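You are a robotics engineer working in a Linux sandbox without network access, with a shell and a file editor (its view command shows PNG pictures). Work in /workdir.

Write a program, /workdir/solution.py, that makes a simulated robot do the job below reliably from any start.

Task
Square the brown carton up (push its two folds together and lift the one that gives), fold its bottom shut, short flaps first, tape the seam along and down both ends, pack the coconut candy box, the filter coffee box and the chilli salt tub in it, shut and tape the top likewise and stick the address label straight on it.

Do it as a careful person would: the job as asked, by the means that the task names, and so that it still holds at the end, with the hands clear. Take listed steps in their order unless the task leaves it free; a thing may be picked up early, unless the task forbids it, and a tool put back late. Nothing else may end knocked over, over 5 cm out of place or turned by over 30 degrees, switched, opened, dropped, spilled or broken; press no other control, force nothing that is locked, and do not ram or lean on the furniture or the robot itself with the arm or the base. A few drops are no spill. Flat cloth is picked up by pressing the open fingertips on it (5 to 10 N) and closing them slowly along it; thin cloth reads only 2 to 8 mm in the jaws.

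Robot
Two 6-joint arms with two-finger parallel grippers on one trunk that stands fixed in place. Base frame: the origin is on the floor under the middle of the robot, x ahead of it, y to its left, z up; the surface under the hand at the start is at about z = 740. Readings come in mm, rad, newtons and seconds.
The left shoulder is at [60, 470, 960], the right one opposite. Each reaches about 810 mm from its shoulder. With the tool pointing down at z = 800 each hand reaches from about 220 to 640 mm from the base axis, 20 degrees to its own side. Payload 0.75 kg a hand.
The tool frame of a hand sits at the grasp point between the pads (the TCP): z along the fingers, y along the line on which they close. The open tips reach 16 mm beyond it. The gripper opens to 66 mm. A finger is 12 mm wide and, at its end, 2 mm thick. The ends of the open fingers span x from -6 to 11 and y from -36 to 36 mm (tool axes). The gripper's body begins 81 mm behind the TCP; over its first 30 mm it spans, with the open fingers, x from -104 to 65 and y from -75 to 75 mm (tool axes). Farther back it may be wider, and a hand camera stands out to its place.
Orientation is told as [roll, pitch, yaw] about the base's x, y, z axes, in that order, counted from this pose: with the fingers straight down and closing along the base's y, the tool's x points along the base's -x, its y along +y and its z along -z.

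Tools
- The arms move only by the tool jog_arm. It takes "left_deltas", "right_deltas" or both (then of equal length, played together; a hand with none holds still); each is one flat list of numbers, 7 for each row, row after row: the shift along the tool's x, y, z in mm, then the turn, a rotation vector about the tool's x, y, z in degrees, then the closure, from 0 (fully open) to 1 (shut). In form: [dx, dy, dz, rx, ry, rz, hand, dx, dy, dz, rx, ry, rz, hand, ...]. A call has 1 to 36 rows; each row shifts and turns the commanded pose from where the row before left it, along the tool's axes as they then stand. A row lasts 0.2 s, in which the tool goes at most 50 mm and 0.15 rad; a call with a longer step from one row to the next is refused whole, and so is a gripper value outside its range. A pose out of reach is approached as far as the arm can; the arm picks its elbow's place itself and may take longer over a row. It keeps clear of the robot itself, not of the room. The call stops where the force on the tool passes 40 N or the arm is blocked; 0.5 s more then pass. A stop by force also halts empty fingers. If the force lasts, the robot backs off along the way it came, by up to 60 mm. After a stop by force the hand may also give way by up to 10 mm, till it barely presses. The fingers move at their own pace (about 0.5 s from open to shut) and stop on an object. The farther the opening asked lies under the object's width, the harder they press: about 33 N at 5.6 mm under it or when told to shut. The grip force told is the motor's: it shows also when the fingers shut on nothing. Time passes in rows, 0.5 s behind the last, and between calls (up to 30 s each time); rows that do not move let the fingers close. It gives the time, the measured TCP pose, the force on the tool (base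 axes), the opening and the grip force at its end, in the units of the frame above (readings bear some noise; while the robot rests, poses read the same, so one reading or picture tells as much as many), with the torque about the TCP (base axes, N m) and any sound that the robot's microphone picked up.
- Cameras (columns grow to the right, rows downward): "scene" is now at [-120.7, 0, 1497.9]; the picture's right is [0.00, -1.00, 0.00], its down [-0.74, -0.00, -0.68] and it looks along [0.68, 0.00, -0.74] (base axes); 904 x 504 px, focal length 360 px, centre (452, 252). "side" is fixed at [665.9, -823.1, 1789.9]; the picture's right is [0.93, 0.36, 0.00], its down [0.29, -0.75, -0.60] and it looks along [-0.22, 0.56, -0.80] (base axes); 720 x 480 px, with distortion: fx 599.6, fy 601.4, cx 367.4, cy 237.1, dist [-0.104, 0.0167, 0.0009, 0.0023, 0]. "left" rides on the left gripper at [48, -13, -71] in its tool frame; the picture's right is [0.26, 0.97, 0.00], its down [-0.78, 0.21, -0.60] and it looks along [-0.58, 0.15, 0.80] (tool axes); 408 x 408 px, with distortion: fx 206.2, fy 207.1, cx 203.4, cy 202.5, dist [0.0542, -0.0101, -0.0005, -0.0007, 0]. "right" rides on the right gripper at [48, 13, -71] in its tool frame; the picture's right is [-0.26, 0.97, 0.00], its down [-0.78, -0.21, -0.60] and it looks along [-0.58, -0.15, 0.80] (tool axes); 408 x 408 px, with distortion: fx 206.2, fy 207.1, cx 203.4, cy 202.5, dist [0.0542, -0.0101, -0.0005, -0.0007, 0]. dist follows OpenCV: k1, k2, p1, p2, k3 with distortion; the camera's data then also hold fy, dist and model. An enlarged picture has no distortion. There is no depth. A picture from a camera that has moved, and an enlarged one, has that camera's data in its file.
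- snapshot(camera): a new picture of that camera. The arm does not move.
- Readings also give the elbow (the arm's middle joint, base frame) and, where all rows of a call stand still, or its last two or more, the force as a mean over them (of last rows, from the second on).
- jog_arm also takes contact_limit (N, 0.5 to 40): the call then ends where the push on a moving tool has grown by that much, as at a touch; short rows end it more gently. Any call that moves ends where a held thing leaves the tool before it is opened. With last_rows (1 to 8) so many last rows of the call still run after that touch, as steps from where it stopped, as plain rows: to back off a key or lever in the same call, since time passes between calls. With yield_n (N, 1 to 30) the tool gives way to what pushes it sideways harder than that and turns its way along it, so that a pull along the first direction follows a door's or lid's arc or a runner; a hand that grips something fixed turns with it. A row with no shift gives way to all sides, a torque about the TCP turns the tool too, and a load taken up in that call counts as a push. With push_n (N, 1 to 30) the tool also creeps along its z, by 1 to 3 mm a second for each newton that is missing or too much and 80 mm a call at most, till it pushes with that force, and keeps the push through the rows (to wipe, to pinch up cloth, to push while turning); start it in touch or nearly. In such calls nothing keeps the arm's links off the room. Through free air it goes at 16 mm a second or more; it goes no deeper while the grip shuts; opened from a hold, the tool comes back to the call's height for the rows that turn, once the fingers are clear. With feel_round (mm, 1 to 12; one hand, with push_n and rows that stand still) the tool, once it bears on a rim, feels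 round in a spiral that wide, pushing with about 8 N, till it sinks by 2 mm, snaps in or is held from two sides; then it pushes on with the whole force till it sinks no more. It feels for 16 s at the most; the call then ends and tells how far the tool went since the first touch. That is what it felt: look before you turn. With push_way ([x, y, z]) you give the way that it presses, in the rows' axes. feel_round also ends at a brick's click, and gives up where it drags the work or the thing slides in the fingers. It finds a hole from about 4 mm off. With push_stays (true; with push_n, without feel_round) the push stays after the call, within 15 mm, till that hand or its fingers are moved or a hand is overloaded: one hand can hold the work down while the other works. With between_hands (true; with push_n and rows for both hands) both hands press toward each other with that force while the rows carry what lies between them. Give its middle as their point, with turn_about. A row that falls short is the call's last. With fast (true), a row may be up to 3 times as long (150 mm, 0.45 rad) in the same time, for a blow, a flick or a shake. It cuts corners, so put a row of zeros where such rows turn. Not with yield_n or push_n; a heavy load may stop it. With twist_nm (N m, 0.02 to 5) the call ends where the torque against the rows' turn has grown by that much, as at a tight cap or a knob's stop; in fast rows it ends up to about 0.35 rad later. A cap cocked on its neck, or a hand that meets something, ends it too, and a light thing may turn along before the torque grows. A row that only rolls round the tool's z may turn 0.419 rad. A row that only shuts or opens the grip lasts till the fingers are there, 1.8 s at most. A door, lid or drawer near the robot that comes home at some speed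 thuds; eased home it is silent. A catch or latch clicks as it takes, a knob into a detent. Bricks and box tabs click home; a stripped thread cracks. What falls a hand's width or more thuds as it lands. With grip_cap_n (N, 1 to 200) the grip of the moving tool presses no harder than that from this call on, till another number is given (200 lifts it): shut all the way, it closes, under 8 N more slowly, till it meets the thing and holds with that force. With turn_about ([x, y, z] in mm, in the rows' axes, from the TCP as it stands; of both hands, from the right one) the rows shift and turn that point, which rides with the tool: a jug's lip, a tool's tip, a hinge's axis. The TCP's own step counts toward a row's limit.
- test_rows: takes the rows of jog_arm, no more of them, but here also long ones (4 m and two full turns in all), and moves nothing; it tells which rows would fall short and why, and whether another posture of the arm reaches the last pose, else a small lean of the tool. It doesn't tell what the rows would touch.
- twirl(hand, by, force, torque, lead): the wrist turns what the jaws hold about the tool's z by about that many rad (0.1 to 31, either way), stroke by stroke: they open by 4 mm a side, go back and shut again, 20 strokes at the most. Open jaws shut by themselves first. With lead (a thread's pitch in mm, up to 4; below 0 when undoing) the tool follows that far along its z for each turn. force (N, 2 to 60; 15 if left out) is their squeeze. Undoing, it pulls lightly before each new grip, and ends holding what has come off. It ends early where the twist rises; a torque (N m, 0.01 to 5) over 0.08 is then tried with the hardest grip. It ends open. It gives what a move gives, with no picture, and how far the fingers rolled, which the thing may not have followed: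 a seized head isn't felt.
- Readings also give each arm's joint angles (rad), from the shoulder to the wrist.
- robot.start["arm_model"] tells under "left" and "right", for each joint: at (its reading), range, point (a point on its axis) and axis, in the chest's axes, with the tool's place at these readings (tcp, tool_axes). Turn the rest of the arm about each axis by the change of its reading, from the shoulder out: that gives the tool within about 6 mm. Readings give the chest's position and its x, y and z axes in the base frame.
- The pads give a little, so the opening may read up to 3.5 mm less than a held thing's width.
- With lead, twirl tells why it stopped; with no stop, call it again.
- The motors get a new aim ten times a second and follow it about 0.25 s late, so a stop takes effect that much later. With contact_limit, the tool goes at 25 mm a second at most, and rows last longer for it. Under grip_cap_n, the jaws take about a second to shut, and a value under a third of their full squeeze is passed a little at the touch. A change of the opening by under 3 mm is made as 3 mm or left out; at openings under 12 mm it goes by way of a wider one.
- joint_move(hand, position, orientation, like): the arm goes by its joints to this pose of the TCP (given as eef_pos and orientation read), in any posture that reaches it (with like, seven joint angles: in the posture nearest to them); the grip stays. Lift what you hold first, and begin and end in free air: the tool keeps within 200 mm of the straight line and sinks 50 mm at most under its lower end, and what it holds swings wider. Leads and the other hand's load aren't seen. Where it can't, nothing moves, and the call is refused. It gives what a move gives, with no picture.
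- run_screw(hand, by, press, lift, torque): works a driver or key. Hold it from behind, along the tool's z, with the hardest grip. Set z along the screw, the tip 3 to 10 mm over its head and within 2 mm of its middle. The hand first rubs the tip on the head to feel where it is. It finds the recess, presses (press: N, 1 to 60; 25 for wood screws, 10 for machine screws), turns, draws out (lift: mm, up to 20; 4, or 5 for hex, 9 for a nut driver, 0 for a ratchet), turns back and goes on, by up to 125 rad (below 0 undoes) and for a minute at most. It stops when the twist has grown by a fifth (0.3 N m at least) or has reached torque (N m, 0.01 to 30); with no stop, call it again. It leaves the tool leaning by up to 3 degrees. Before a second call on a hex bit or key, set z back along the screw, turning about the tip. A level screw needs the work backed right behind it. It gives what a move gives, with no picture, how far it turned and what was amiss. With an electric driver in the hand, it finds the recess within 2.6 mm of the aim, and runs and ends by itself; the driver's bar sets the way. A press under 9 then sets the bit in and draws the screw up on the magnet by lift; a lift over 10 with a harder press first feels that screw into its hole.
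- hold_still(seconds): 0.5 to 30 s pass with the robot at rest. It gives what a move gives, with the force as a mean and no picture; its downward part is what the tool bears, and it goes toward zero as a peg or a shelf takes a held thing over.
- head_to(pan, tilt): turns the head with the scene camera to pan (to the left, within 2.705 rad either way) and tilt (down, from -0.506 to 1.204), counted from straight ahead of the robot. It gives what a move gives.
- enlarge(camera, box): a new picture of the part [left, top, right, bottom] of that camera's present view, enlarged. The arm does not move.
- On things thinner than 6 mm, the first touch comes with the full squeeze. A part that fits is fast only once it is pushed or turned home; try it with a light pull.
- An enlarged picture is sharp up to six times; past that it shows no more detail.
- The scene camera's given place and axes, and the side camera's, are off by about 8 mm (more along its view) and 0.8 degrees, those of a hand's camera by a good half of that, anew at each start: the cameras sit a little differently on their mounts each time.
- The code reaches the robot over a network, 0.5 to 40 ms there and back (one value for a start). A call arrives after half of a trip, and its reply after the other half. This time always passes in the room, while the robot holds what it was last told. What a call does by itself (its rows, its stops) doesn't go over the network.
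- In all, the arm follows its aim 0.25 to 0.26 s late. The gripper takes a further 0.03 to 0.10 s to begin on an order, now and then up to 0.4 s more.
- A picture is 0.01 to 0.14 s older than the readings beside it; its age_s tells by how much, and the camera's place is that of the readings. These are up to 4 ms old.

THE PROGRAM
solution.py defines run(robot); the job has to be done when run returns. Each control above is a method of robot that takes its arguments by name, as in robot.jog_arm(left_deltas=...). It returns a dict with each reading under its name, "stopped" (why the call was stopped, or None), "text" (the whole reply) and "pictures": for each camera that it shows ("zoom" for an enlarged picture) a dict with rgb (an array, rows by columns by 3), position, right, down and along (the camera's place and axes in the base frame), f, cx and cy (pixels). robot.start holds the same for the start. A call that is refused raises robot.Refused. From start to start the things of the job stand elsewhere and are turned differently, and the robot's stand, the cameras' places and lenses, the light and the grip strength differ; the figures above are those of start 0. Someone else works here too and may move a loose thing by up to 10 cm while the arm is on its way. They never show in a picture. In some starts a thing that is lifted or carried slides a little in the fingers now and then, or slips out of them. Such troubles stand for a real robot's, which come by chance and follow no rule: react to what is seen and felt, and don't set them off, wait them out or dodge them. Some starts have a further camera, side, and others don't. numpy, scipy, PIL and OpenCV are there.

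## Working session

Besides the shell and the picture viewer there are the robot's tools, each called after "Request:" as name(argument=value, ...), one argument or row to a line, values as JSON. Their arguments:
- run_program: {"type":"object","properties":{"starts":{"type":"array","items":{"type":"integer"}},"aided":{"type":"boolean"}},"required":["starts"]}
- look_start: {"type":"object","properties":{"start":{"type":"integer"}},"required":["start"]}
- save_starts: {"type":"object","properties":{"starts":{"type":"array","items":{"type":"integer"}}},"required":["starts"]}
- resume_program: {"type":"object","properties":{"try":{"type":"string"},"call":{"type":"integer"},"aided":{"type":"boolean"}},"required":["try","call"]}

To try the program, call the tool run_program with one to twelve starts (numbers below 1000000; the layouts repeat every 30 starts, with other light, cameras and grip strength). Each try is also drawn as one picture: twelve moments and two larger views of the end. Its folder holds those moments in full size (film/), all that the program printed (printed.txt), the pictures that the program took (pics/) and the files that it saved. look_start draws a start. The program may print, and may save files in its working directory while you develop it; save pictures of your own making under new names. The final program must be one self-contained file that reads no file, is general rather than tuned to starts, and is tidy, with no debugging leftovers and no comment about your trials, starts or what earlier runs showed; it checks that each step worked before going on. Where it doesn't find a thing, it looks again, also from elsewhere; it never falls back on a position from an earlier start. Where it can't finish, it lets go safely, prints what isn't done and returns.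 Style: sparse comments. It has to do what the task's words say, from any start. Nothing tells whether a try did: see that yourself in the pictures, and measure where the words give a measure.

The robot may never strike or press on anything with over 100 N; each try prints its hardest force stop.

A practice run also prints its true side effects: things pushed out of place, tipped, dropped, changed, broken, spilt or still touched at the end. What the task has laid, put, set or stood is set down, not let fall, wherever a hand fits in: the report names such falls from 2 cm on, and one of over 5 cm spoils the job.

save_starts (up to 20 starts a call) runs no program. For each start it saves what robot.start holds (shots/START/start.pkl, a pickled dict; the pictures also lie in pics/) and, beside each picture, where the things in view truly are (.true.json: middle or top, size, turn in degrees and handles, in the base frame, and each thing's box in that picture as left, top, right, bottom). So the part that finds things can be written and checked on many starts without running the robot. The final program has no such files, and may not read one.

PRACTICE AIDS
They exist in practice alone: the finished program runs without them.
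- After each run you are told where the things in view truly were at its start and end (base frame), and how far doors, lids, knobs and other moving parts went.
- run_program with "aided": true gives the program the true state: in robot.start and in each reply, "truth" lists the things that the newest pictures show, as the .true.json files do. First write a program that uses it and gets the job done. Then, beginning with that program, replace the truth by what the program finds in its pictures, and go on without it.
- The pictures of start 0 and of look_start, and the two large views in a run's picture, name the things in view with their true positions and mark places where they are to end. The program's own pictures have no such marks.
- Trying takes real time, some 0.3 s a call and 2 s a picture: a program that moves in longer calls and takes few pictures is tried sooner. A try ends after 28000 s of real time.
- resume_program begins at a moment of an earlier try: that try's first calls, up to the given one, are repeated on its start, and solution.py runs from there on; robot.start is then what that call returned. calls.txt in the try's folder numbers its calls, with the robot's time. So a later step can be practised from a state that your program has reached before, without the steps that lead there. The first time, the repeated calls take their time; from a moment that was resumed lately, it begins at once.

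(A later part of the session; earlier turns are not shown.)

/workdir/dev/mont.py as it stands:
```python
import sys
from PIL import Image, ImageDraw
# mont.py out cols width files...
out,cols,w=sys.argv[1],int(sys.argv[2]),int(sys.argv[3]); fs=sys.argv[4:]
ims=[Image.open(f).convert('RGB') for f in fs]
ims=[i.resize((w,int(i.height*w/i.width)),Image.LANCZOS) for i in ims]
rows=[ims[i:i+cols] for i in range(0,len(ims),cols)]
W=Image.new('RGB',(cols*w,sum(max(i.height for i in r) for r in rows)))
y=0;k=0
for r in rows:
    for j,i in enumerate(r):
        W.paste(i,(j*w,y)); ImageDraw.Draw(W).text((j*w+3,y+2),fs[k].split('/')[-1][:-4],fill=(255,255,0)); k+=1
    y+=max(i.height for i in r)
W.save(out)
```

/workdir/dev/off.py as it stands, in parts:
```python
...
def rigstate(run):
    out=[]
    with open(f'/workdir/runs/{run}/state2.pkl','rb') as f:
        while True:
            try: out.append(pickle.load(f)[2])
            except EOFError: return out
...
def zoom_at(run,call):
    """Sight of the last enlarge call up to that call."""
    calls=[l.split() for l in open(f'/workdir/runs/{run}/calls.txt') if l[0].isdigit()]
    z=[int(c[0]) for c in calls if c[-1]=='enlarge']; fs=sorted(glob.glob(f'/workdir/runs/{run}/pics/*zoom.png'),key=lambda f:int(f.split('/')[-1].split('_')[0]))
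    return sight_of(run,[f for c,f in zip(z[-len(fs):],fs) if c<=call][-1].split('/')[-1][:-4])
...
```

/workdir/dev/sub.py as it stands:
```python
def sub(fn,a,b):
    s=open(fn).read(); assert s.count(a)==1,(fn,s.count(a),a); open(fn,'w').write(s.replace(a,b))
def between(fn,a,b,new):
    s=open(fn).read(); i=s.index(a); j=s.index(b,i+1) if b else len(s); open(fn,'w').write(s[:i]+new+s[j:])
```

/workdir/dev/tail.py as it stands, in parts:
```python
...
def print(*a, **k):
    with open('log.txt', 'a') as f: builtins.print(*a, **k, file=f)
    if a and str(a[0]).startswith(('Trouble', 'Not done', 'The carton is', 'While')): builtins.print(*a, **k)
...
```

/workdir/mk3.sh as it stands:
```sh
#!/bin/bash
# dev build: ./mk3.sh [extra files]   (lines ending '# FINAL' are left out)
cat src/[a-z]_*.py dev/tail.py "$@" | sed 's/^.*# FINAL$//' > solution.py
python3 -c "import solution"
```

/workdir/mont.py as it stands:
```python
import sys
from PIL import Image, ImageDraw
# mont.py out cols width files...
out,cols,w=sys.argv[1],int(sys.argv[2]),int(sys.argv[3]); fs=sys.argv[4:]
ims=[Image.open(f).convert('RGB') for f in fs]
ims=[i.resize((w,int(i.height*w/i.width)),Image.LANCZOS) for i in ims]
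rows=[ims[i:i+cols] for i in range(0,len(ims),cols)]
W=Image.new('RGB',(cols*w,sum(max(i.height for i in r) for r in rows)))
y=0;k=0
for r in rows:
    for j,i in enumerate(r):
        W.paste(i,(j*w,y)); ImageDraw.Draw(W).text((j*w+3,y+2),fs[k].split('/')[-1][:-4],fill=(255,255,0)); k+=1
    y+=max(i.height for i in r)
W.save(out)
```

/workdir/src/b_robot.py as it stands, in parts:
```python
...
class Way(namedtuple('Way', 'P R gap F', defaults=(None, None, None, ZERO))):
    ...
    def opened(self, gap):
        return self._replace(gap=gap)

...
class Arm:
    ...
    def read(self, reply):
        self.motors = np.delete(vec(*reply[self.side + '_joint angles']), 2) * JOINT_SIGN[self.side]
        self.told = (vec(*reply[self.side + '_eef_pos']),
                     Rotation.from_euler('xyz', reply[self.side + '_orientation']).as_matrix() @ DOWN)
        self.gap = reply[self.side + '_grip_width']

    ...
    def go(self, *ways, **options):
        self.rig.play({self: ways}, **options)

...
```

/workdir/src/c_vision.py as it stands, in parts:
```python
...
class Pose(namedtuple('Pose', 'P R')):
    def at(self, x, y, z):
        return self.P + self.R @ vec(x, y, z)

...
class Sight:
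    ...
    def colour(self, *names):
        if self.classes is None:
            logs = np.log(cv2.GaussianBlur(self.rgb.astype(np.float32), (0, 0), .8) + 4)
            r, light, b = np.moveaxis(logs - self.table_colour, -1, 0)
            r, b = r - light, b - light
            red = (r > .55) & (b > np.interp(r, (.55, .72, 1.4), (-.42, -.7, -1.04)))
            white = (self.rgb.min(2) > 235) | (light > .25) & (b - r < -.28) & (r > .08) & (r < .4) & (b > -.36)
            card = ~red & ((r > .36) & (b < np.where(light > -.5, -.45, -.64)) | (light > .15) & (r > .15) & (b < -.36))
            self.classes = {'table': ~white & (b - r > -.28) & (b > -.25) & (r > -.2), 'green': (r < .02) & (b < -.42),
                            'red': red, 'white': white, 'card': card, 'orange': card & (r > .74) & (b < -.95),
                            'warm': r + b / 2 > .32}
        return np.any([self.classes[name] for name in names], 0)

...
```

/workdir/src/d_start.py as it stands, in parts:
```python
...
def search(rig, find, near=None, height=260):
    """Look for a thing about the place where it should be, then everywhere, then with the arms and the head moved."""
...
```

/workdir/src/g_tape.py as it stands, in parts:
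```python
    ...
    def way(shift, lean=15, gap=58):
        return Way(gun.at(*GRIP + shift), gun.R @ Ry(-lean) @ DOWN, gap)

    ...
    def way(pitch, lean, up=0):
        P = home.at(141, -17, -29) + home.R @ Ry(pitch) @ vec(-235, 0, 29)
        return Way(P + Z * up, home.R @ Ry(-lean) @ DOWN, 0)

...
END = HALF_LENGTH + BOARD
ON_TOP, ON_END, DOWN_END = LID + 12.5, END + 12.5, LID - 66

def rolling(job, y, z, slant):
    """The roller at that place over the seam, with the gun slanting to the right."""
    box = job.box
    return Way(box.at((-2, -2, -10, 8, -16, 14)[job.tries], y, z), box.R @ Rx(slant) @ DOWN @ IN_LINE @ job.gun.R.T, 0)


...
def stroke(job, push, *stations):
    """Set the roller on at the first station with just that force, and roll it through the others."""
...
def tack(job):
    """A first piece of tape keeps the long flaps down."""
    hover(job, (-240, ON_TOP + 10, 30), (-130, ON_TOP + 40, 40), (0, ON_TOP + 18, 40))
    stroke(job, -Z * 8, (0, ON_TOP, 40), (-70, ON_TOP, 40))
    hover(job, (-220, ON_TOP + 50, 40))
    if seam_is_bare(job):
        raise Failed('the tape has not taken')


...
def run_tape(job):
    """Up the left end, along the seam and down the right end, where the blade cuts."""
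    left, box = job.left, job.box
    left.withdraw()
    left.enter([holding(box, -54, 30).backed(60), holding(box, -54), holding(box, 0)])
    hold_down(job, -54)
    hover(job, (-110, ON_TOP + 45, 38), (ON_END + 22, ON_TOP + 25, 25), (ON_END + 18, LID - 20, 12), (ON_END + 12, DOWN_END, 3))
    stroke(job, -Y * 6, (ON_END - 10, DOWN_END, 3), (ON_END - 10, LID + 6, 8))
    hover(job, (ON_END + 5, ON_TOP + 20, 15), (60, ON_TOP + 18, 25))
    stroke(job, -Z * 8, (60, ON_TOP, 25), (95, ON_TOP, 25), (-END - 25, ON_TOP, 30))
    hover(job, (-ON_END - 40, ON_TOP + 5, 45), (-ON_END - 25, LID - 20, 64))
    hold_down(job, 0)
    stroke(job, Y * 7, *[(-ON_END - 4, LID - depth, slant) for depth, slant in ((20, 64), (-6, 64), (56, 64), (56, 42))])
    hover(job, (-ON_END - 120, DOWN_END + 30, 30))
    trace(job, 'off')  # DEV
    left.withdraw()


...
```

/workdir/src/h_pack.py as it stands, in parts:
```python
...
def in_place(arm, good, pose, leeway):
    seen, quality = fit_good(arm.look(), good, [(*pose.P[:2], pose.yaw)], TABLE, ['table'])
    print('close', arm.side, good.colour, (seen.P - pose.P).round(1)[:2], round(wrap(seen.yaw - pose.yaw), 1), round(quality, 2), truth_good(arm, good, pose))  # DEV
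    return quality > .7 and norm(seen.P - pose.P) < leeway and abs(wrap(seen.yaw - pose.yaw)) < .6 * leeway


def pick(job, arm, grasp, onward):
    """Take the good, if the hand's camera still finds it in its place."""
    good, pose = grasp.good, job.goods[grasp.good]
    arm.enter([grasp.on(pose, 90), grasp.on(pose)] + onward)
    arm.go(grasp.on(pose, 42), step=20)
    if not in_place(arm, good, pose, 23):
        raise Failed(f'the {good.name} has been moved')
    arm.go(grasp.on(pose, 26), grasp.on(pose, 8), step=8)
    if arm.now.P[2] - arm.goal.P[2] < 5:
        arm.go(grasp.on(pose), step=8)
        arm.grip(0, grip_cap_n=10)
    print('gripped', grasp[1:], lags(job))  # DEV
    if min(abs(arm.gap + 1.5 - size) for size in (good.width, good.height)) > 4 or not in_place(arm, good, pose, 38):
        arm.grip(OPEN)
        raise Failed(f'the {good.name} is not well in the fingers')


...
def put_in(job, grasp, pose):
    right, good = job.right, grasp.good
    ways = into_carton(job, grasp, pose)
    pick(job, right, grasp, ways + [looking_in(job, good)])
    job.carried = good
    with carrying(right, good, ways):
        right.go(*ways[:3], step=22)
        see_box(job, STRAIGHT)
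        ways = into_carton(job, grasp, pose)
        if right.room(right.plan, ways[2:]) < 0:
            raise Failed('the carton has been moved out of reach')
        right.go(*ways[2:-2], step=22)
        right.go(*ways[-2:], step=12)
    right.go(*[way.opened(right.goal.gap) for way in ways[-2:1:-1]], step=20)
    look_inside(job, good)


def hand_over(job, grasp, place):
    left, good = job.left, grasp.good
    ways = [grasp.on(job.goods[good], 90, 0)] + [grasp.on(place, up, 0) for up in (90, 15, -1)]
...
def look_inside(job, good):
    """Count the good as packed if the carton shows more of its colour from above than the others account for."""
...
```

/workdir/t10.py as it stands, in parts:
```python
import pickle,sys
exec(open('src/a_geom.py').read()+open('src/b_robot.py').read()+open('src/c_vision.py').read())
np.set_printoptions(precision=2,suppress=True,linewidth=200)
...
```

View /tmp/m2.png

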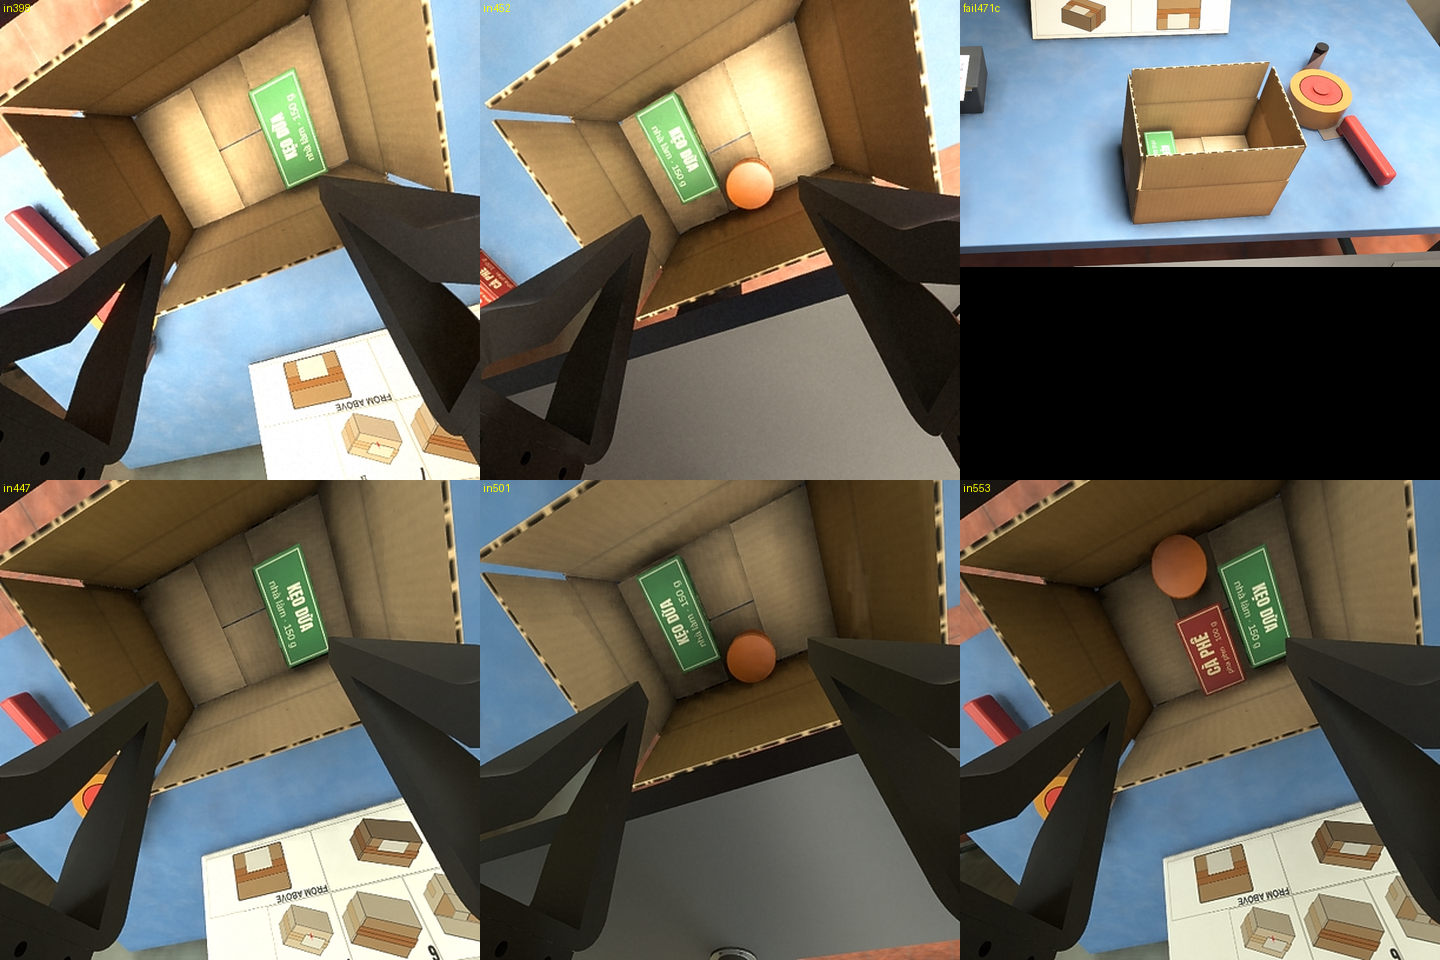

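```bash
cd /workdir && cat > dev/rollstat.py <<'E'
import glob,re,sys,numpy as np
rows={}
for d in sorted(sum([glob.glob(f'runs/{p}_*') for p in sys.argv[1:]],[])):
    L=[l for l in open(d+'/log.txt') if re.search(r'(hover|on|at|off) aim',l) and 'true [' in l]
    seq=[]
    for l in L:
        m=re.search(r'(\w+) aim \[(.*?)\] lag \[(.*?)\] w\d+ true \[(.*?)\]',l)
        seq.append((m[1],*[np.array(m[i].split(),float) for i in (2,3,4)]))
    for i,s in enumerate(seq):
        if s[0]=='hover' and s[1][1]>120 and i+13<=len(seq):
            names=['Lh','Lon','Lup','Th','Ton','T95','Tend','Rh','Ron','Rup','Rdown','Rcut']
            for n,t in zip(names,seq[i:i+12]): rows.setdefault(n,[]).append(np.r_[t[3][0]-t[1][0]-2,t[3][1:],t[2]])
        if s[0]=='hover' and s[1][1]==0:
            for n,t in zip(['Kh','Kon','Kend'],seq[i:i+3]): rows.setdefault(n,[]).append(np.r_[t[3][0]-t[1][0]-2,t[3][1:],t[2]])
for n,r in rows.items():
    r=np.array(r); print(f'{n:6}',len(r),'x',np.percentile(r[:,0],[0,5,50,95,100]).round(),'sd',r[:,0].std().round(1),'corr lag',np.corrcoef(r[:,0],r[:,3])[0,1].round(2),'y',np.percentile(r[:,1],[0,50,100]),'z',np.percentile(r[:,2],[0,5,50,95,100]).round())
E
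python3 dev/rollstat.py 086 087 089 090
cat > /tmp/t.py <<'E'
exec(open('dev/off.py').read())
for d in sorted(glob.glob('runs/090_*')+glob.glob('runs/089_*')):
    fs=sorted(glob.glob(d+'/in*.png'))
    if len(fs)<2: continue
    tc=rigstate(d[5:])[-1][3]['table_colour']
    rgb=np.array(Image.open(fs[1]).convert('RGB'))
    logs=np.log(cv2.GaussianBlur(rgb.astype(np.float32),(0,0),.8)+4); r,l,b=np.moveaxis(logs-tc,-1,0); r,b=r-l,b-l
    w=(r+b/2)[70:190,120:290]
    print(d[5:],np.percentile(w,[5,50,80,90,93,96,99]).round(2))
E
python3 /tmp/t.py
```

```text
Kh     60 x [-14.  -7.  -3.   2.   5.] sd 3.2 corr lag 0.39 y [ 0.   6.5 12. ] z [79. 84. 90. 95. 96.]
Kon    60 x [-15.  -7.  -4.   0.   3.] sd 2.6 corr lag 0.21 y [-3.  5. 24.] z [65. 65. 66. 67. 67.]
Kend   60 x [-16.  -8.  -4.  -1.   1.] sd 2.7 corr lag 0.33 y [-68. -60. -41.] z [65. 65. 66. 67. 67.]
Lh     62 x [-14. -13.  -2.   3.   4.] sd 4.5 corr lag 0.18 y [133.  140.5 149. ] z [-20. -17. -12.  -6.  -4.]
Lon    62 x [-15. -11.  -2.   4.   5.] sd 4.4 corr lag 0.26 y [125. 126. 128.] z [-23. -20. -14.  -9.  -7.]
Lup    62 x [-8. -6.  4. 12. 14.] sd 5.4 corr lag 0.73 y [ 62. 115. 126.] z [52. 58. 64. 66. 66.]
Th     62 x [-12.  -8.   1.   5.   7.] sd 4.0 corr lag 0.3 y [45. 67. 73.] z [75. 78. 84. 89. 91.]
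Ton    62 x [-15. -11.  -3.   2.   5.] sd 4.1 corr lag 0.35 y [55. 63. 70.] z [66. 66. 66. 66. 67.]
T95    62 x [-14.  -8.   0.   5.   7.] sd 4.2 corr lag 0.35 y [ 90.  97. 105.] z [66. 66. 66. 66. 66.]
Tend   62 x [-22. -18.  -9.  -4.   2.] sd 4.2 corr lag 0.63 y [-164. -141. -134.] z [47. 53. 56. 59. 59.]
Rh     62 x [-19. -10.  -2.   3.   7.] sd 4.0 corr lag 0.45 y [-159. -144. -136.] z [18. 25. 37. 44. 47.]
Ron    62 x [-20. -11.  -2.   4.   7.] sd 4.7 corr lag 0.15 y [-128. -126. -124.] z [-5. 14. 21. 27. 30.]
Rup    62 x [-19. -11.  -2.   5.   7.] sd 4.9 corr lag 0.39 y [-128. -127. -116.] z [17. 38. 44. 51. 63.]
Rdown  62 x [-16.  -7.   2.   7.  10.] sd 4.7 corr lag 0.25 y [-128.  -126.5  -74. ] z [-38. -22. -15.  57.  67.]
Rcut   62 x [-17.  -7.   2.   8.  10.] sd 5.0 corr lag 0.17 y [-148. -129.  -48.] z [-20. -12.  -8.  58.  65.]
089_start32 [-0.54  0.16  0.19  0.22  0.33  0.41  0.45]
089_start34 [-0.48  0.16  0.2   0.26  0.29  0.33  0.39]
089_start36 [-0.5   0.16  0.19  0.23  0.35  0.42  0.44]
089_start38 [-0.52  0.17  0.19  0.2   0.29  0.41  0.46]
089_start39 [-0.5   0.15  0.18  0.21  0.31  0.38  0.42]
089_start46 [-0.46  0.17  0.19  0.21  0.33  0.39  0.44]
090_start63 [-0.53  0.16  0.19  0.2   0.33  0.4   0.43]
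090_start65 [-0.57  0.17  0.19  0.21  0.32  0.41  0.46]
090_start67 [-0.51  0.16  0.18  0.2   0.3   0.4   0.44]
090_start70 [-0.45  0.18  0.2   0.25  0.33  0.42  0.44]
090_start75 [-0.48  0.16  0.18  0.19  0.26  0.37  0.44]
090_start77 [-0.56  0.16  0.19  0.22  0.3   0.39  0.45]
090_start80 [-0.5   0.16  0.19  0.21  0.3   0.41  0.44]
090_start81 [-0.55  0.16  0.18  0.21  0.34  0.41  0.44]
090_start82 [-0.54  0.16  0.18  0.21  0.33  0.4   0.43]
090_start83 [-0.47  0.13  0.17  0.23  0.25  0.28  0.36]
090_start84 [-0.54  0.18  0.19  0.21  0.29  0.4   0.46]
090_start88 [-0.54  0.18  0.2   0.23  0.36  0.43  0.46]
```

```bash
cd /workdir && cat > /tmp/t.py <<'E'
import glob,re,sys,numpy as np
for d in sorted(sum([glob.glob(f'runs/{p}_*') for p in ('086','087','089','090')],[])):
    A=open(d+'/log.txt').read().split('\n')
    for i,l in enumerate(A):
        if re.match(r'hover aim \[\S+ -1[45]\d 34\]',l):
            t=[np.array(re.search(r'true \[(.*?)\]',x)[1].split(),float) for x in A[i:i+5] if 'true [' in x and 'aim' in x]
            if len(t)==5 and (t[3][2]>0 or t[2][2]<38 or t[2][2]>51):
                print(d); [print('   ',re.sub(r' tilt.*\] ',' ',x)[:110]) for x in A[i:i+5]]
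                print('   ',[x for x in A[i+5:i+14] if re.match(r'\[\S+, \S+, \S+, \S+\]$',x)])
E
python3 /tmp/t.py; grep -h "Trouble" runs/08[679]_*/log.txt runs/090_*/log.txt | sed 's/^.*Trouble/Trouble/' | sort | uniq -c | sort -rn
```

```text
runs/086_start19
    hover aim [-2 -151 34] lag [1 4 2] w23 true [7 -155 26] psi 61 
    on aim [-2 -102 34] lag [0 1 5] w29 true [6 -127 10] psi 55 ['rip', 'rip']
    at aim [-2 -102 60] lag [-3 4 4] w30 true [5 -127 32] psi 55 ['rip']
    at aim [-2 -102 -2] lag [-5 6 6] w31 true [3 -127 -30] psi 54 ['rip']
    at aim [-2 -102 -2] lag [5 6 10] w30 true [10 -136 -11] psi 34 
    ['[0.32, 0.3, 0.29, 0.27]', '[0.56, 0.51, 0.48, 0.51]']
runs/086_start19
    hover aim [-2 -150 34] lag [-2 3 3] w23 true [-1 -157 26] psi 60 
    on aim [-2 -94 34] lag [-5 5 7] w34 true [-6 -126 -5] psi 51 ['rip', 'rip', 'snap, rip']
    at aim [-2 -94 60] lag [-5 7 5] w35 true [-6 -127 17] psi 50 ['snap, rip']
    at aim [-2 -94 -2] lag [0 7 14] w35 true [-3 -127 -38] psi 50 ['rip, snap, rip']
    at aim [-2 -94 -2] lag [9 2 12] w35 true [2 -148 -20] psi 28 
    ['[0.27, 0.24, 0.2, 0.19]', '[0.56, 0.56, 0.51, 0.43]']
runs/087_start30
    hover aim [-2 -151 34] lag [0 0 2] w22 true [-2 -144 28] psi 63 
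    on aim [-2 -120 34] lag [-2 0 5] w23 true [-1 -127 14] psi 58 ['rip']
    at aim [-2 -120 60] lag [-3 1 0] w23 true [-3 -127 36] psi 57 ['rip']
    at aim [-2 -120 -2] lag [-3 4 5] w23 true [2 -127 -22] psi 58 ['rip']
    at aim [-2 -120 -2] lag [0 7 9] w23 true [5 -131 -13] psi 37 
    ['[0.35, 0.29, 0.3, 0.3]', '[0.5, 0.48, 0.47, 0.48]']
runs/089_start32
    hover aim [-2 -150 34] lag [-1 5 3] w22 true [-3 -144 44] psi 66 
    on aim [-2 -114 34] lag [-5 1 6] w23 true [-5 -126 29] psi 61 ['rip']
    at aim [-2 -114 60] lag [-1 5 10] w23 true [-3 -120 60] psi 61 ['rip']
    at aim [-2 -114 -2] lag [8 9 27] w23 true [-1 -107 60] psi 76 
    at aim [-2 -114 -2] lag [23 10 33] w23 true [2 -102 61] psi 54 
    ['[0.27, 0.21, 0.19, 0.16]', '[0.6, 0.56, 0.54, 0.53]']
runs/090_start77
    hover aim [-2 -151 34] lag [-2 3 3] w22 true [-2 -147 46] psi 66 
    on aim [-2 -113 34] lag [-2 1 7] w23 true [-4 -126 30] psi 60 ['rip']
    at aim [-2 -113 60] lag [-2 8 12] w23 true [-5 -117 61] psi 61 ['rip']
    at aim [-2 -113 -2] lag [-7 27 34] w23 true [-5 -74 66] psi 77 ['rip']
    at aim [-2 -113 -2] lag [3 44 38] w23 true [5 -48 65] psi 57 ['rip, rip']
    ['[0.25, 0.24, 0.23, 0.24]', '[0.59, 0.49, 0.44, 0.43]']
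runs/090_start80
    hover aim [-2 -150 34] lag [-3 3 5] w22 true [-6 -144 47] psi 67 
    on aim [-2 -114 34] lag [0 0 6] w23 true [-12 -126 28] psi 61 ['rip']
    at aim [-2 -114 60] lag [-3 10 15] w23 true [-16 -116 63] psi 62 ['rip']
    at aim [-2 -114 -2] lag [-7 25 31] w23 true [-16 -77 67] psi 78 ['rip']
    at aim [-2 -114 -2] lag [4 43 39] w23 true [-3 -50 65] psi 57 ['rip, rip']
    ['[0.61, 0.43, 0.32, 0.28]', '[0.57, 0.49, 0.45, 0.01]']
runs/090_start80
    hover aim [-2 -150 34] lag [-3 2 3] w22 true [-10 -149 35] psi 63 
    on aim [-2 -118 34] lag [-2 1 5] w23 true [-8 -126 27] psi 61 ['rip']
    at aim [-2 -118 60] lag [-2 2 3] w23 true [-8 -125 51] psi 60 ['rip']
    at aim [-2 -118 -2] lag [7 10 27] w23 true [-2 -105 61] psi 77 
    at aim [-2 -118 -2] lag [23 20 34] w23 true [0 -95 61] psi 56 
    ['[0.24, 0.2, 0.21, 0.34]', '[0.44, 0.36, 0.3, 0.29]']
      5 Trouble packing the goods: the coconut candy box is not well in the fingers.
      4 Trouble taping the bottom: the tape gun is not seen in the hand.
      3 Trouble packing the goods: the chilli salt tub is not seen.
      2 Trouble taping the top: the tape does not cover the seam and both ends.
      2 Trouble taping the bottom: the tape gun is not seen.
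      2 Trouble squaring the carton up: the carton is not square.
      1 Trouble taping the top: the tape gun is not seen.
      1 Trouble taping the top: the tape gun has slipped out of the fingers.
      1 Trouble taping the bottom: the tape has not taken.
      1 Trouble taping the bottom: the tape gun has slipped out of the fingers.
      1 Trouble taping the bottom: the tape does not cover the seam and both ends.
      1 Trouble taping the bottom: the right arm cannot reach [428 -438 763].
      1 Trouble standing it bottom up: the left arm has no way through [[125.0, -103.0, 977.0], [155.0, -103.0, 867.0], [183.0, -103.0, 927.0], [206.0, -93.0, 958.0], [236.0, -86.0, 958.0], [273.0, -82.0, 959.0], [315.0, -84.0, 960.0], [361.0, -92.0, 960.0], [409.0, -108.0, 961.0], [409.0, -50.0, 911.0]].
      1 Trouble standing it bottom up: the left arm has no way through [[124.0, -104.0, 977.0], [154.0, -104.0, 867.0], [182.0, -104.0, 927.0], [235.0, -202.0, 958.0], [333.0, -254.0, 958.0], [431.0, -240.0, 959.0], [483.0, -181.0, 960.0], [469.0, -121.0, 960.0], [409.0, -108.0, 961.0], [409.0, -50.0, 911.0]].
      1 Trouble standing it bottom up: the left arm has no way through [[124.0, -104.0, 977.0], [154.0, -103.0, 867.0], [182.0, -103.0, 927.0], [235.0, -202.0, 958.0], [333.0, -254.0, 958.0], [431.0, -240.0, 959.0], [483.0, -181.0, 960.0], [469.0, -121.0, 960.0], [409.0, -108.0, 961.0], [409.0, -50.0, 911.0]].
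      1 Trouble squaring the carton up: the right arm has no way through [[627.0, -86.0, 900.0], [586.0, -88.0, 817.0], [566.0, -89.0, 844.0], [546.0, -90.0, 863.0], [523.0, -92.0, 878.0], [500.0, -93.0, 888.0], [474.0, -94.0, 894.0], [451.0, -96.0, 895.0], [451.0, -96.0, 895.0], [428.0, -97.0, 893.0]].
      1 Trouble squaring the carton up: the left arm has no way through [[214.0, -188.0, 836.0], [226.0, -187.0, 742.0], [226.0, -187.0, 742.0], [226.0, -187.0, 742.0], [226.0, -187.0, 742.0], [226.0, -187.0, 745.0], [226.0, -187.0, 749.0], [226.0, -187.0, 752.0], [226.0, -187.0, 752.0], [196.0, -189.0, 753.0]].
      1 Trouble squaring the carton up: the left arm has no way through [[214.0, -187.0, 836.0], [226.0, -186.0, 742.0], [226.0, -186.0, 742.0], [226.0, -186.0, 742.0], [226.0, -186.0, 745.0], [226.0, -186.0, 749.0], [226.0, -186.0, 752.0], [226.0, -186.0, 752.0], [196.0, -188.0, 753.0]].
      1 Trouble packing the goods: the filter coffee box is not in the fingers.
      1 Trouble packing the goods: the coconut candy box is not in the fingers.
      1 Trouble packing the goods: the coconut candy box has been moved.
      1 Trouble packing the goods: the chilli salt tub has been moved.
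      1 Trouble packing the goods: stopped in row 2 (right hand): the force on the tool passed its limit at 46 N (the readings are from after the stop); the commanded pose is now the measured one.
```

```bash
cd /workdir && python3 - <<'E'
exec(open('dev/sub.py').read())
f='src/g_tape.py'
sub(f,"def rolling(job, y, z, slant):","def rolling(job, y, z, slant, x=0):")
sub(f,"box.at((-2, -2, -10, 8, -16, 14)[job.tries], y, z)","box.at(x + (-2, 0, -8, 6, -14, 12)[job.tries % 6], y, z)")
sub(f,"(0, ON_TOP + 18, 40))\n    stroke(job, -Z * 8, (0, ON_TOP, 40), (-70, ON_TOP, 40))","(0, ON_TOP + 18, 40, 3))\n    stroke(job, -Z * 8, (0, ON_TOP, 40, 3), (-70, ON_TOP, 40, 3))")
sub(f,"(60, ON_TOP + 18, 25))\n    stroke(job, -Z * 8, (60, ON_TOP, 25), (95, ON_TOP, 25), (-END - 25, ON_TOP, 30))","(60, ON_TOP + 18, 25, 2))\n    stroke(job, -Z * 8, (60, ON_TOP, 25, 2), (95, ON_TOP, 25, 2), (-END - 25, ON_TOP, 30, 7))")
sub(f,"((20, 64), (-6, 64), (56, 64), (56, 42))","((20, 64), (5, 64), (56, 64), (56, 42))")
f='src/h_pack.py'
sub(f,"return quality > .7 and","return quality > .5 and")
sub(f,'''        right.go(*ways[-2:], step=12)
    right.go(*[way.opened(right.goal.gap) for way in ways[-2:1:-1]], step=20)
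    look_inside(job, good)
''','''        right.go(*ways[-2:], step=12)
        if has_in_fingers(right, good):
            job.packed, job.carried = job.packed + [good], None
    right.go(*[way.opened(right.goal.gap) for way in ways[-2:1:-1]], step=20)
    if job.carried:
        look_inside(job, good)
''')
sub(f,"    if min(abs(arm.gap + 1.5 - size) for size in (good.width, good.height)) > 4 or not in_place","    if not has_in_fingers(arm, good) or not in_place")
sub(f,"def pick(job, arm, grasp, onward):",'''def has_in_fingers(arm, good):
    return min(abs(arm.gap + 1.5 - size) for size in (good.width, good.height)) < 4


def pick(job, arm, grasp, onward):''')
sub('src/c_vision.py',"'warm': r + b / 2 > .32","'warm': r + b / 2 > .3")
E
./mk3.sh; grep -h "^carried" runs/090_*/log.txt | grep -o " w[0-9]* r.* w[0-9]*" | awk '{print $NF}' | sort | uniq -c | tr '\n' ' '
python3 - <<'E'
import os; os.chdir('/workdir')
exec(open('dev/off.py').read())
ims=[]
for run,call in (('090_start70',213),('089_start35',331)):
    calls=[l.split() for l in open(f'runs/{run}/calls.txt') if l[0].isdigit()]
    print([ (c[0],c[-1]) for c in calls if abs(int(c[0])-call)<8])
E
```

```text
      8 w49       4 w50      12 w51       5 w52       6 w53       8 w58      21 w66 [('206', 'snapshot'), ('207', 'jog_arm'), ('208', 'jog_arm'), ('209', 'snapshot'), ('210', 'hold_still'), ('211', 'enlarge'), ('212', 'snapshot'), ('213', 'jog_arm'), ('214', 'joint_move'), ('215', 'enlarge'), ('216', 'joint_move'), ('217', 'joint_move'), ('218', 'jog_arm'), ('219', 'enlarge'), ('220', 'jog_arm')]
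[('324', 'jog_arm'), ('325', 'joint_move'), ('326', 'jog_arm'), ('327', 'jog_arm'), ('328', 'jog_arm'), ('329', 'snapshot'), ('330', 'jog_arm'), ('331', 'jog_arm'), ('332', 'enlarge'), ('333', 'enlarge'), ('334', 'head_to'), ('335', 'snapshot'), ('336', 'enlarge'), ('337', 'head_to'), ('338', 'snapshot')]
```

```bash
cd /workdir && python3 - <<'E'
exec(open('dev/off.py').read())
Image.fromarray(zoom_at('090_start70',215).rgb).save('/tmp/a.png')
Image.fromarray(zoom_at('089_start35',332).rgb).save('/tmp/b.png')
Image.fromarray(zoom_at('089_start35',333).rgb).save('/tmp/c.png')
print(zoom_at('089_start35',333).rgb.shape)
E
python3 mont.py /tmp/m.png 2 750 /tmp/a.png /tmp/b.png /tmp/c.png runs/089_start35/film/07_403s.png
```

```text
(504, 904, 3)
```

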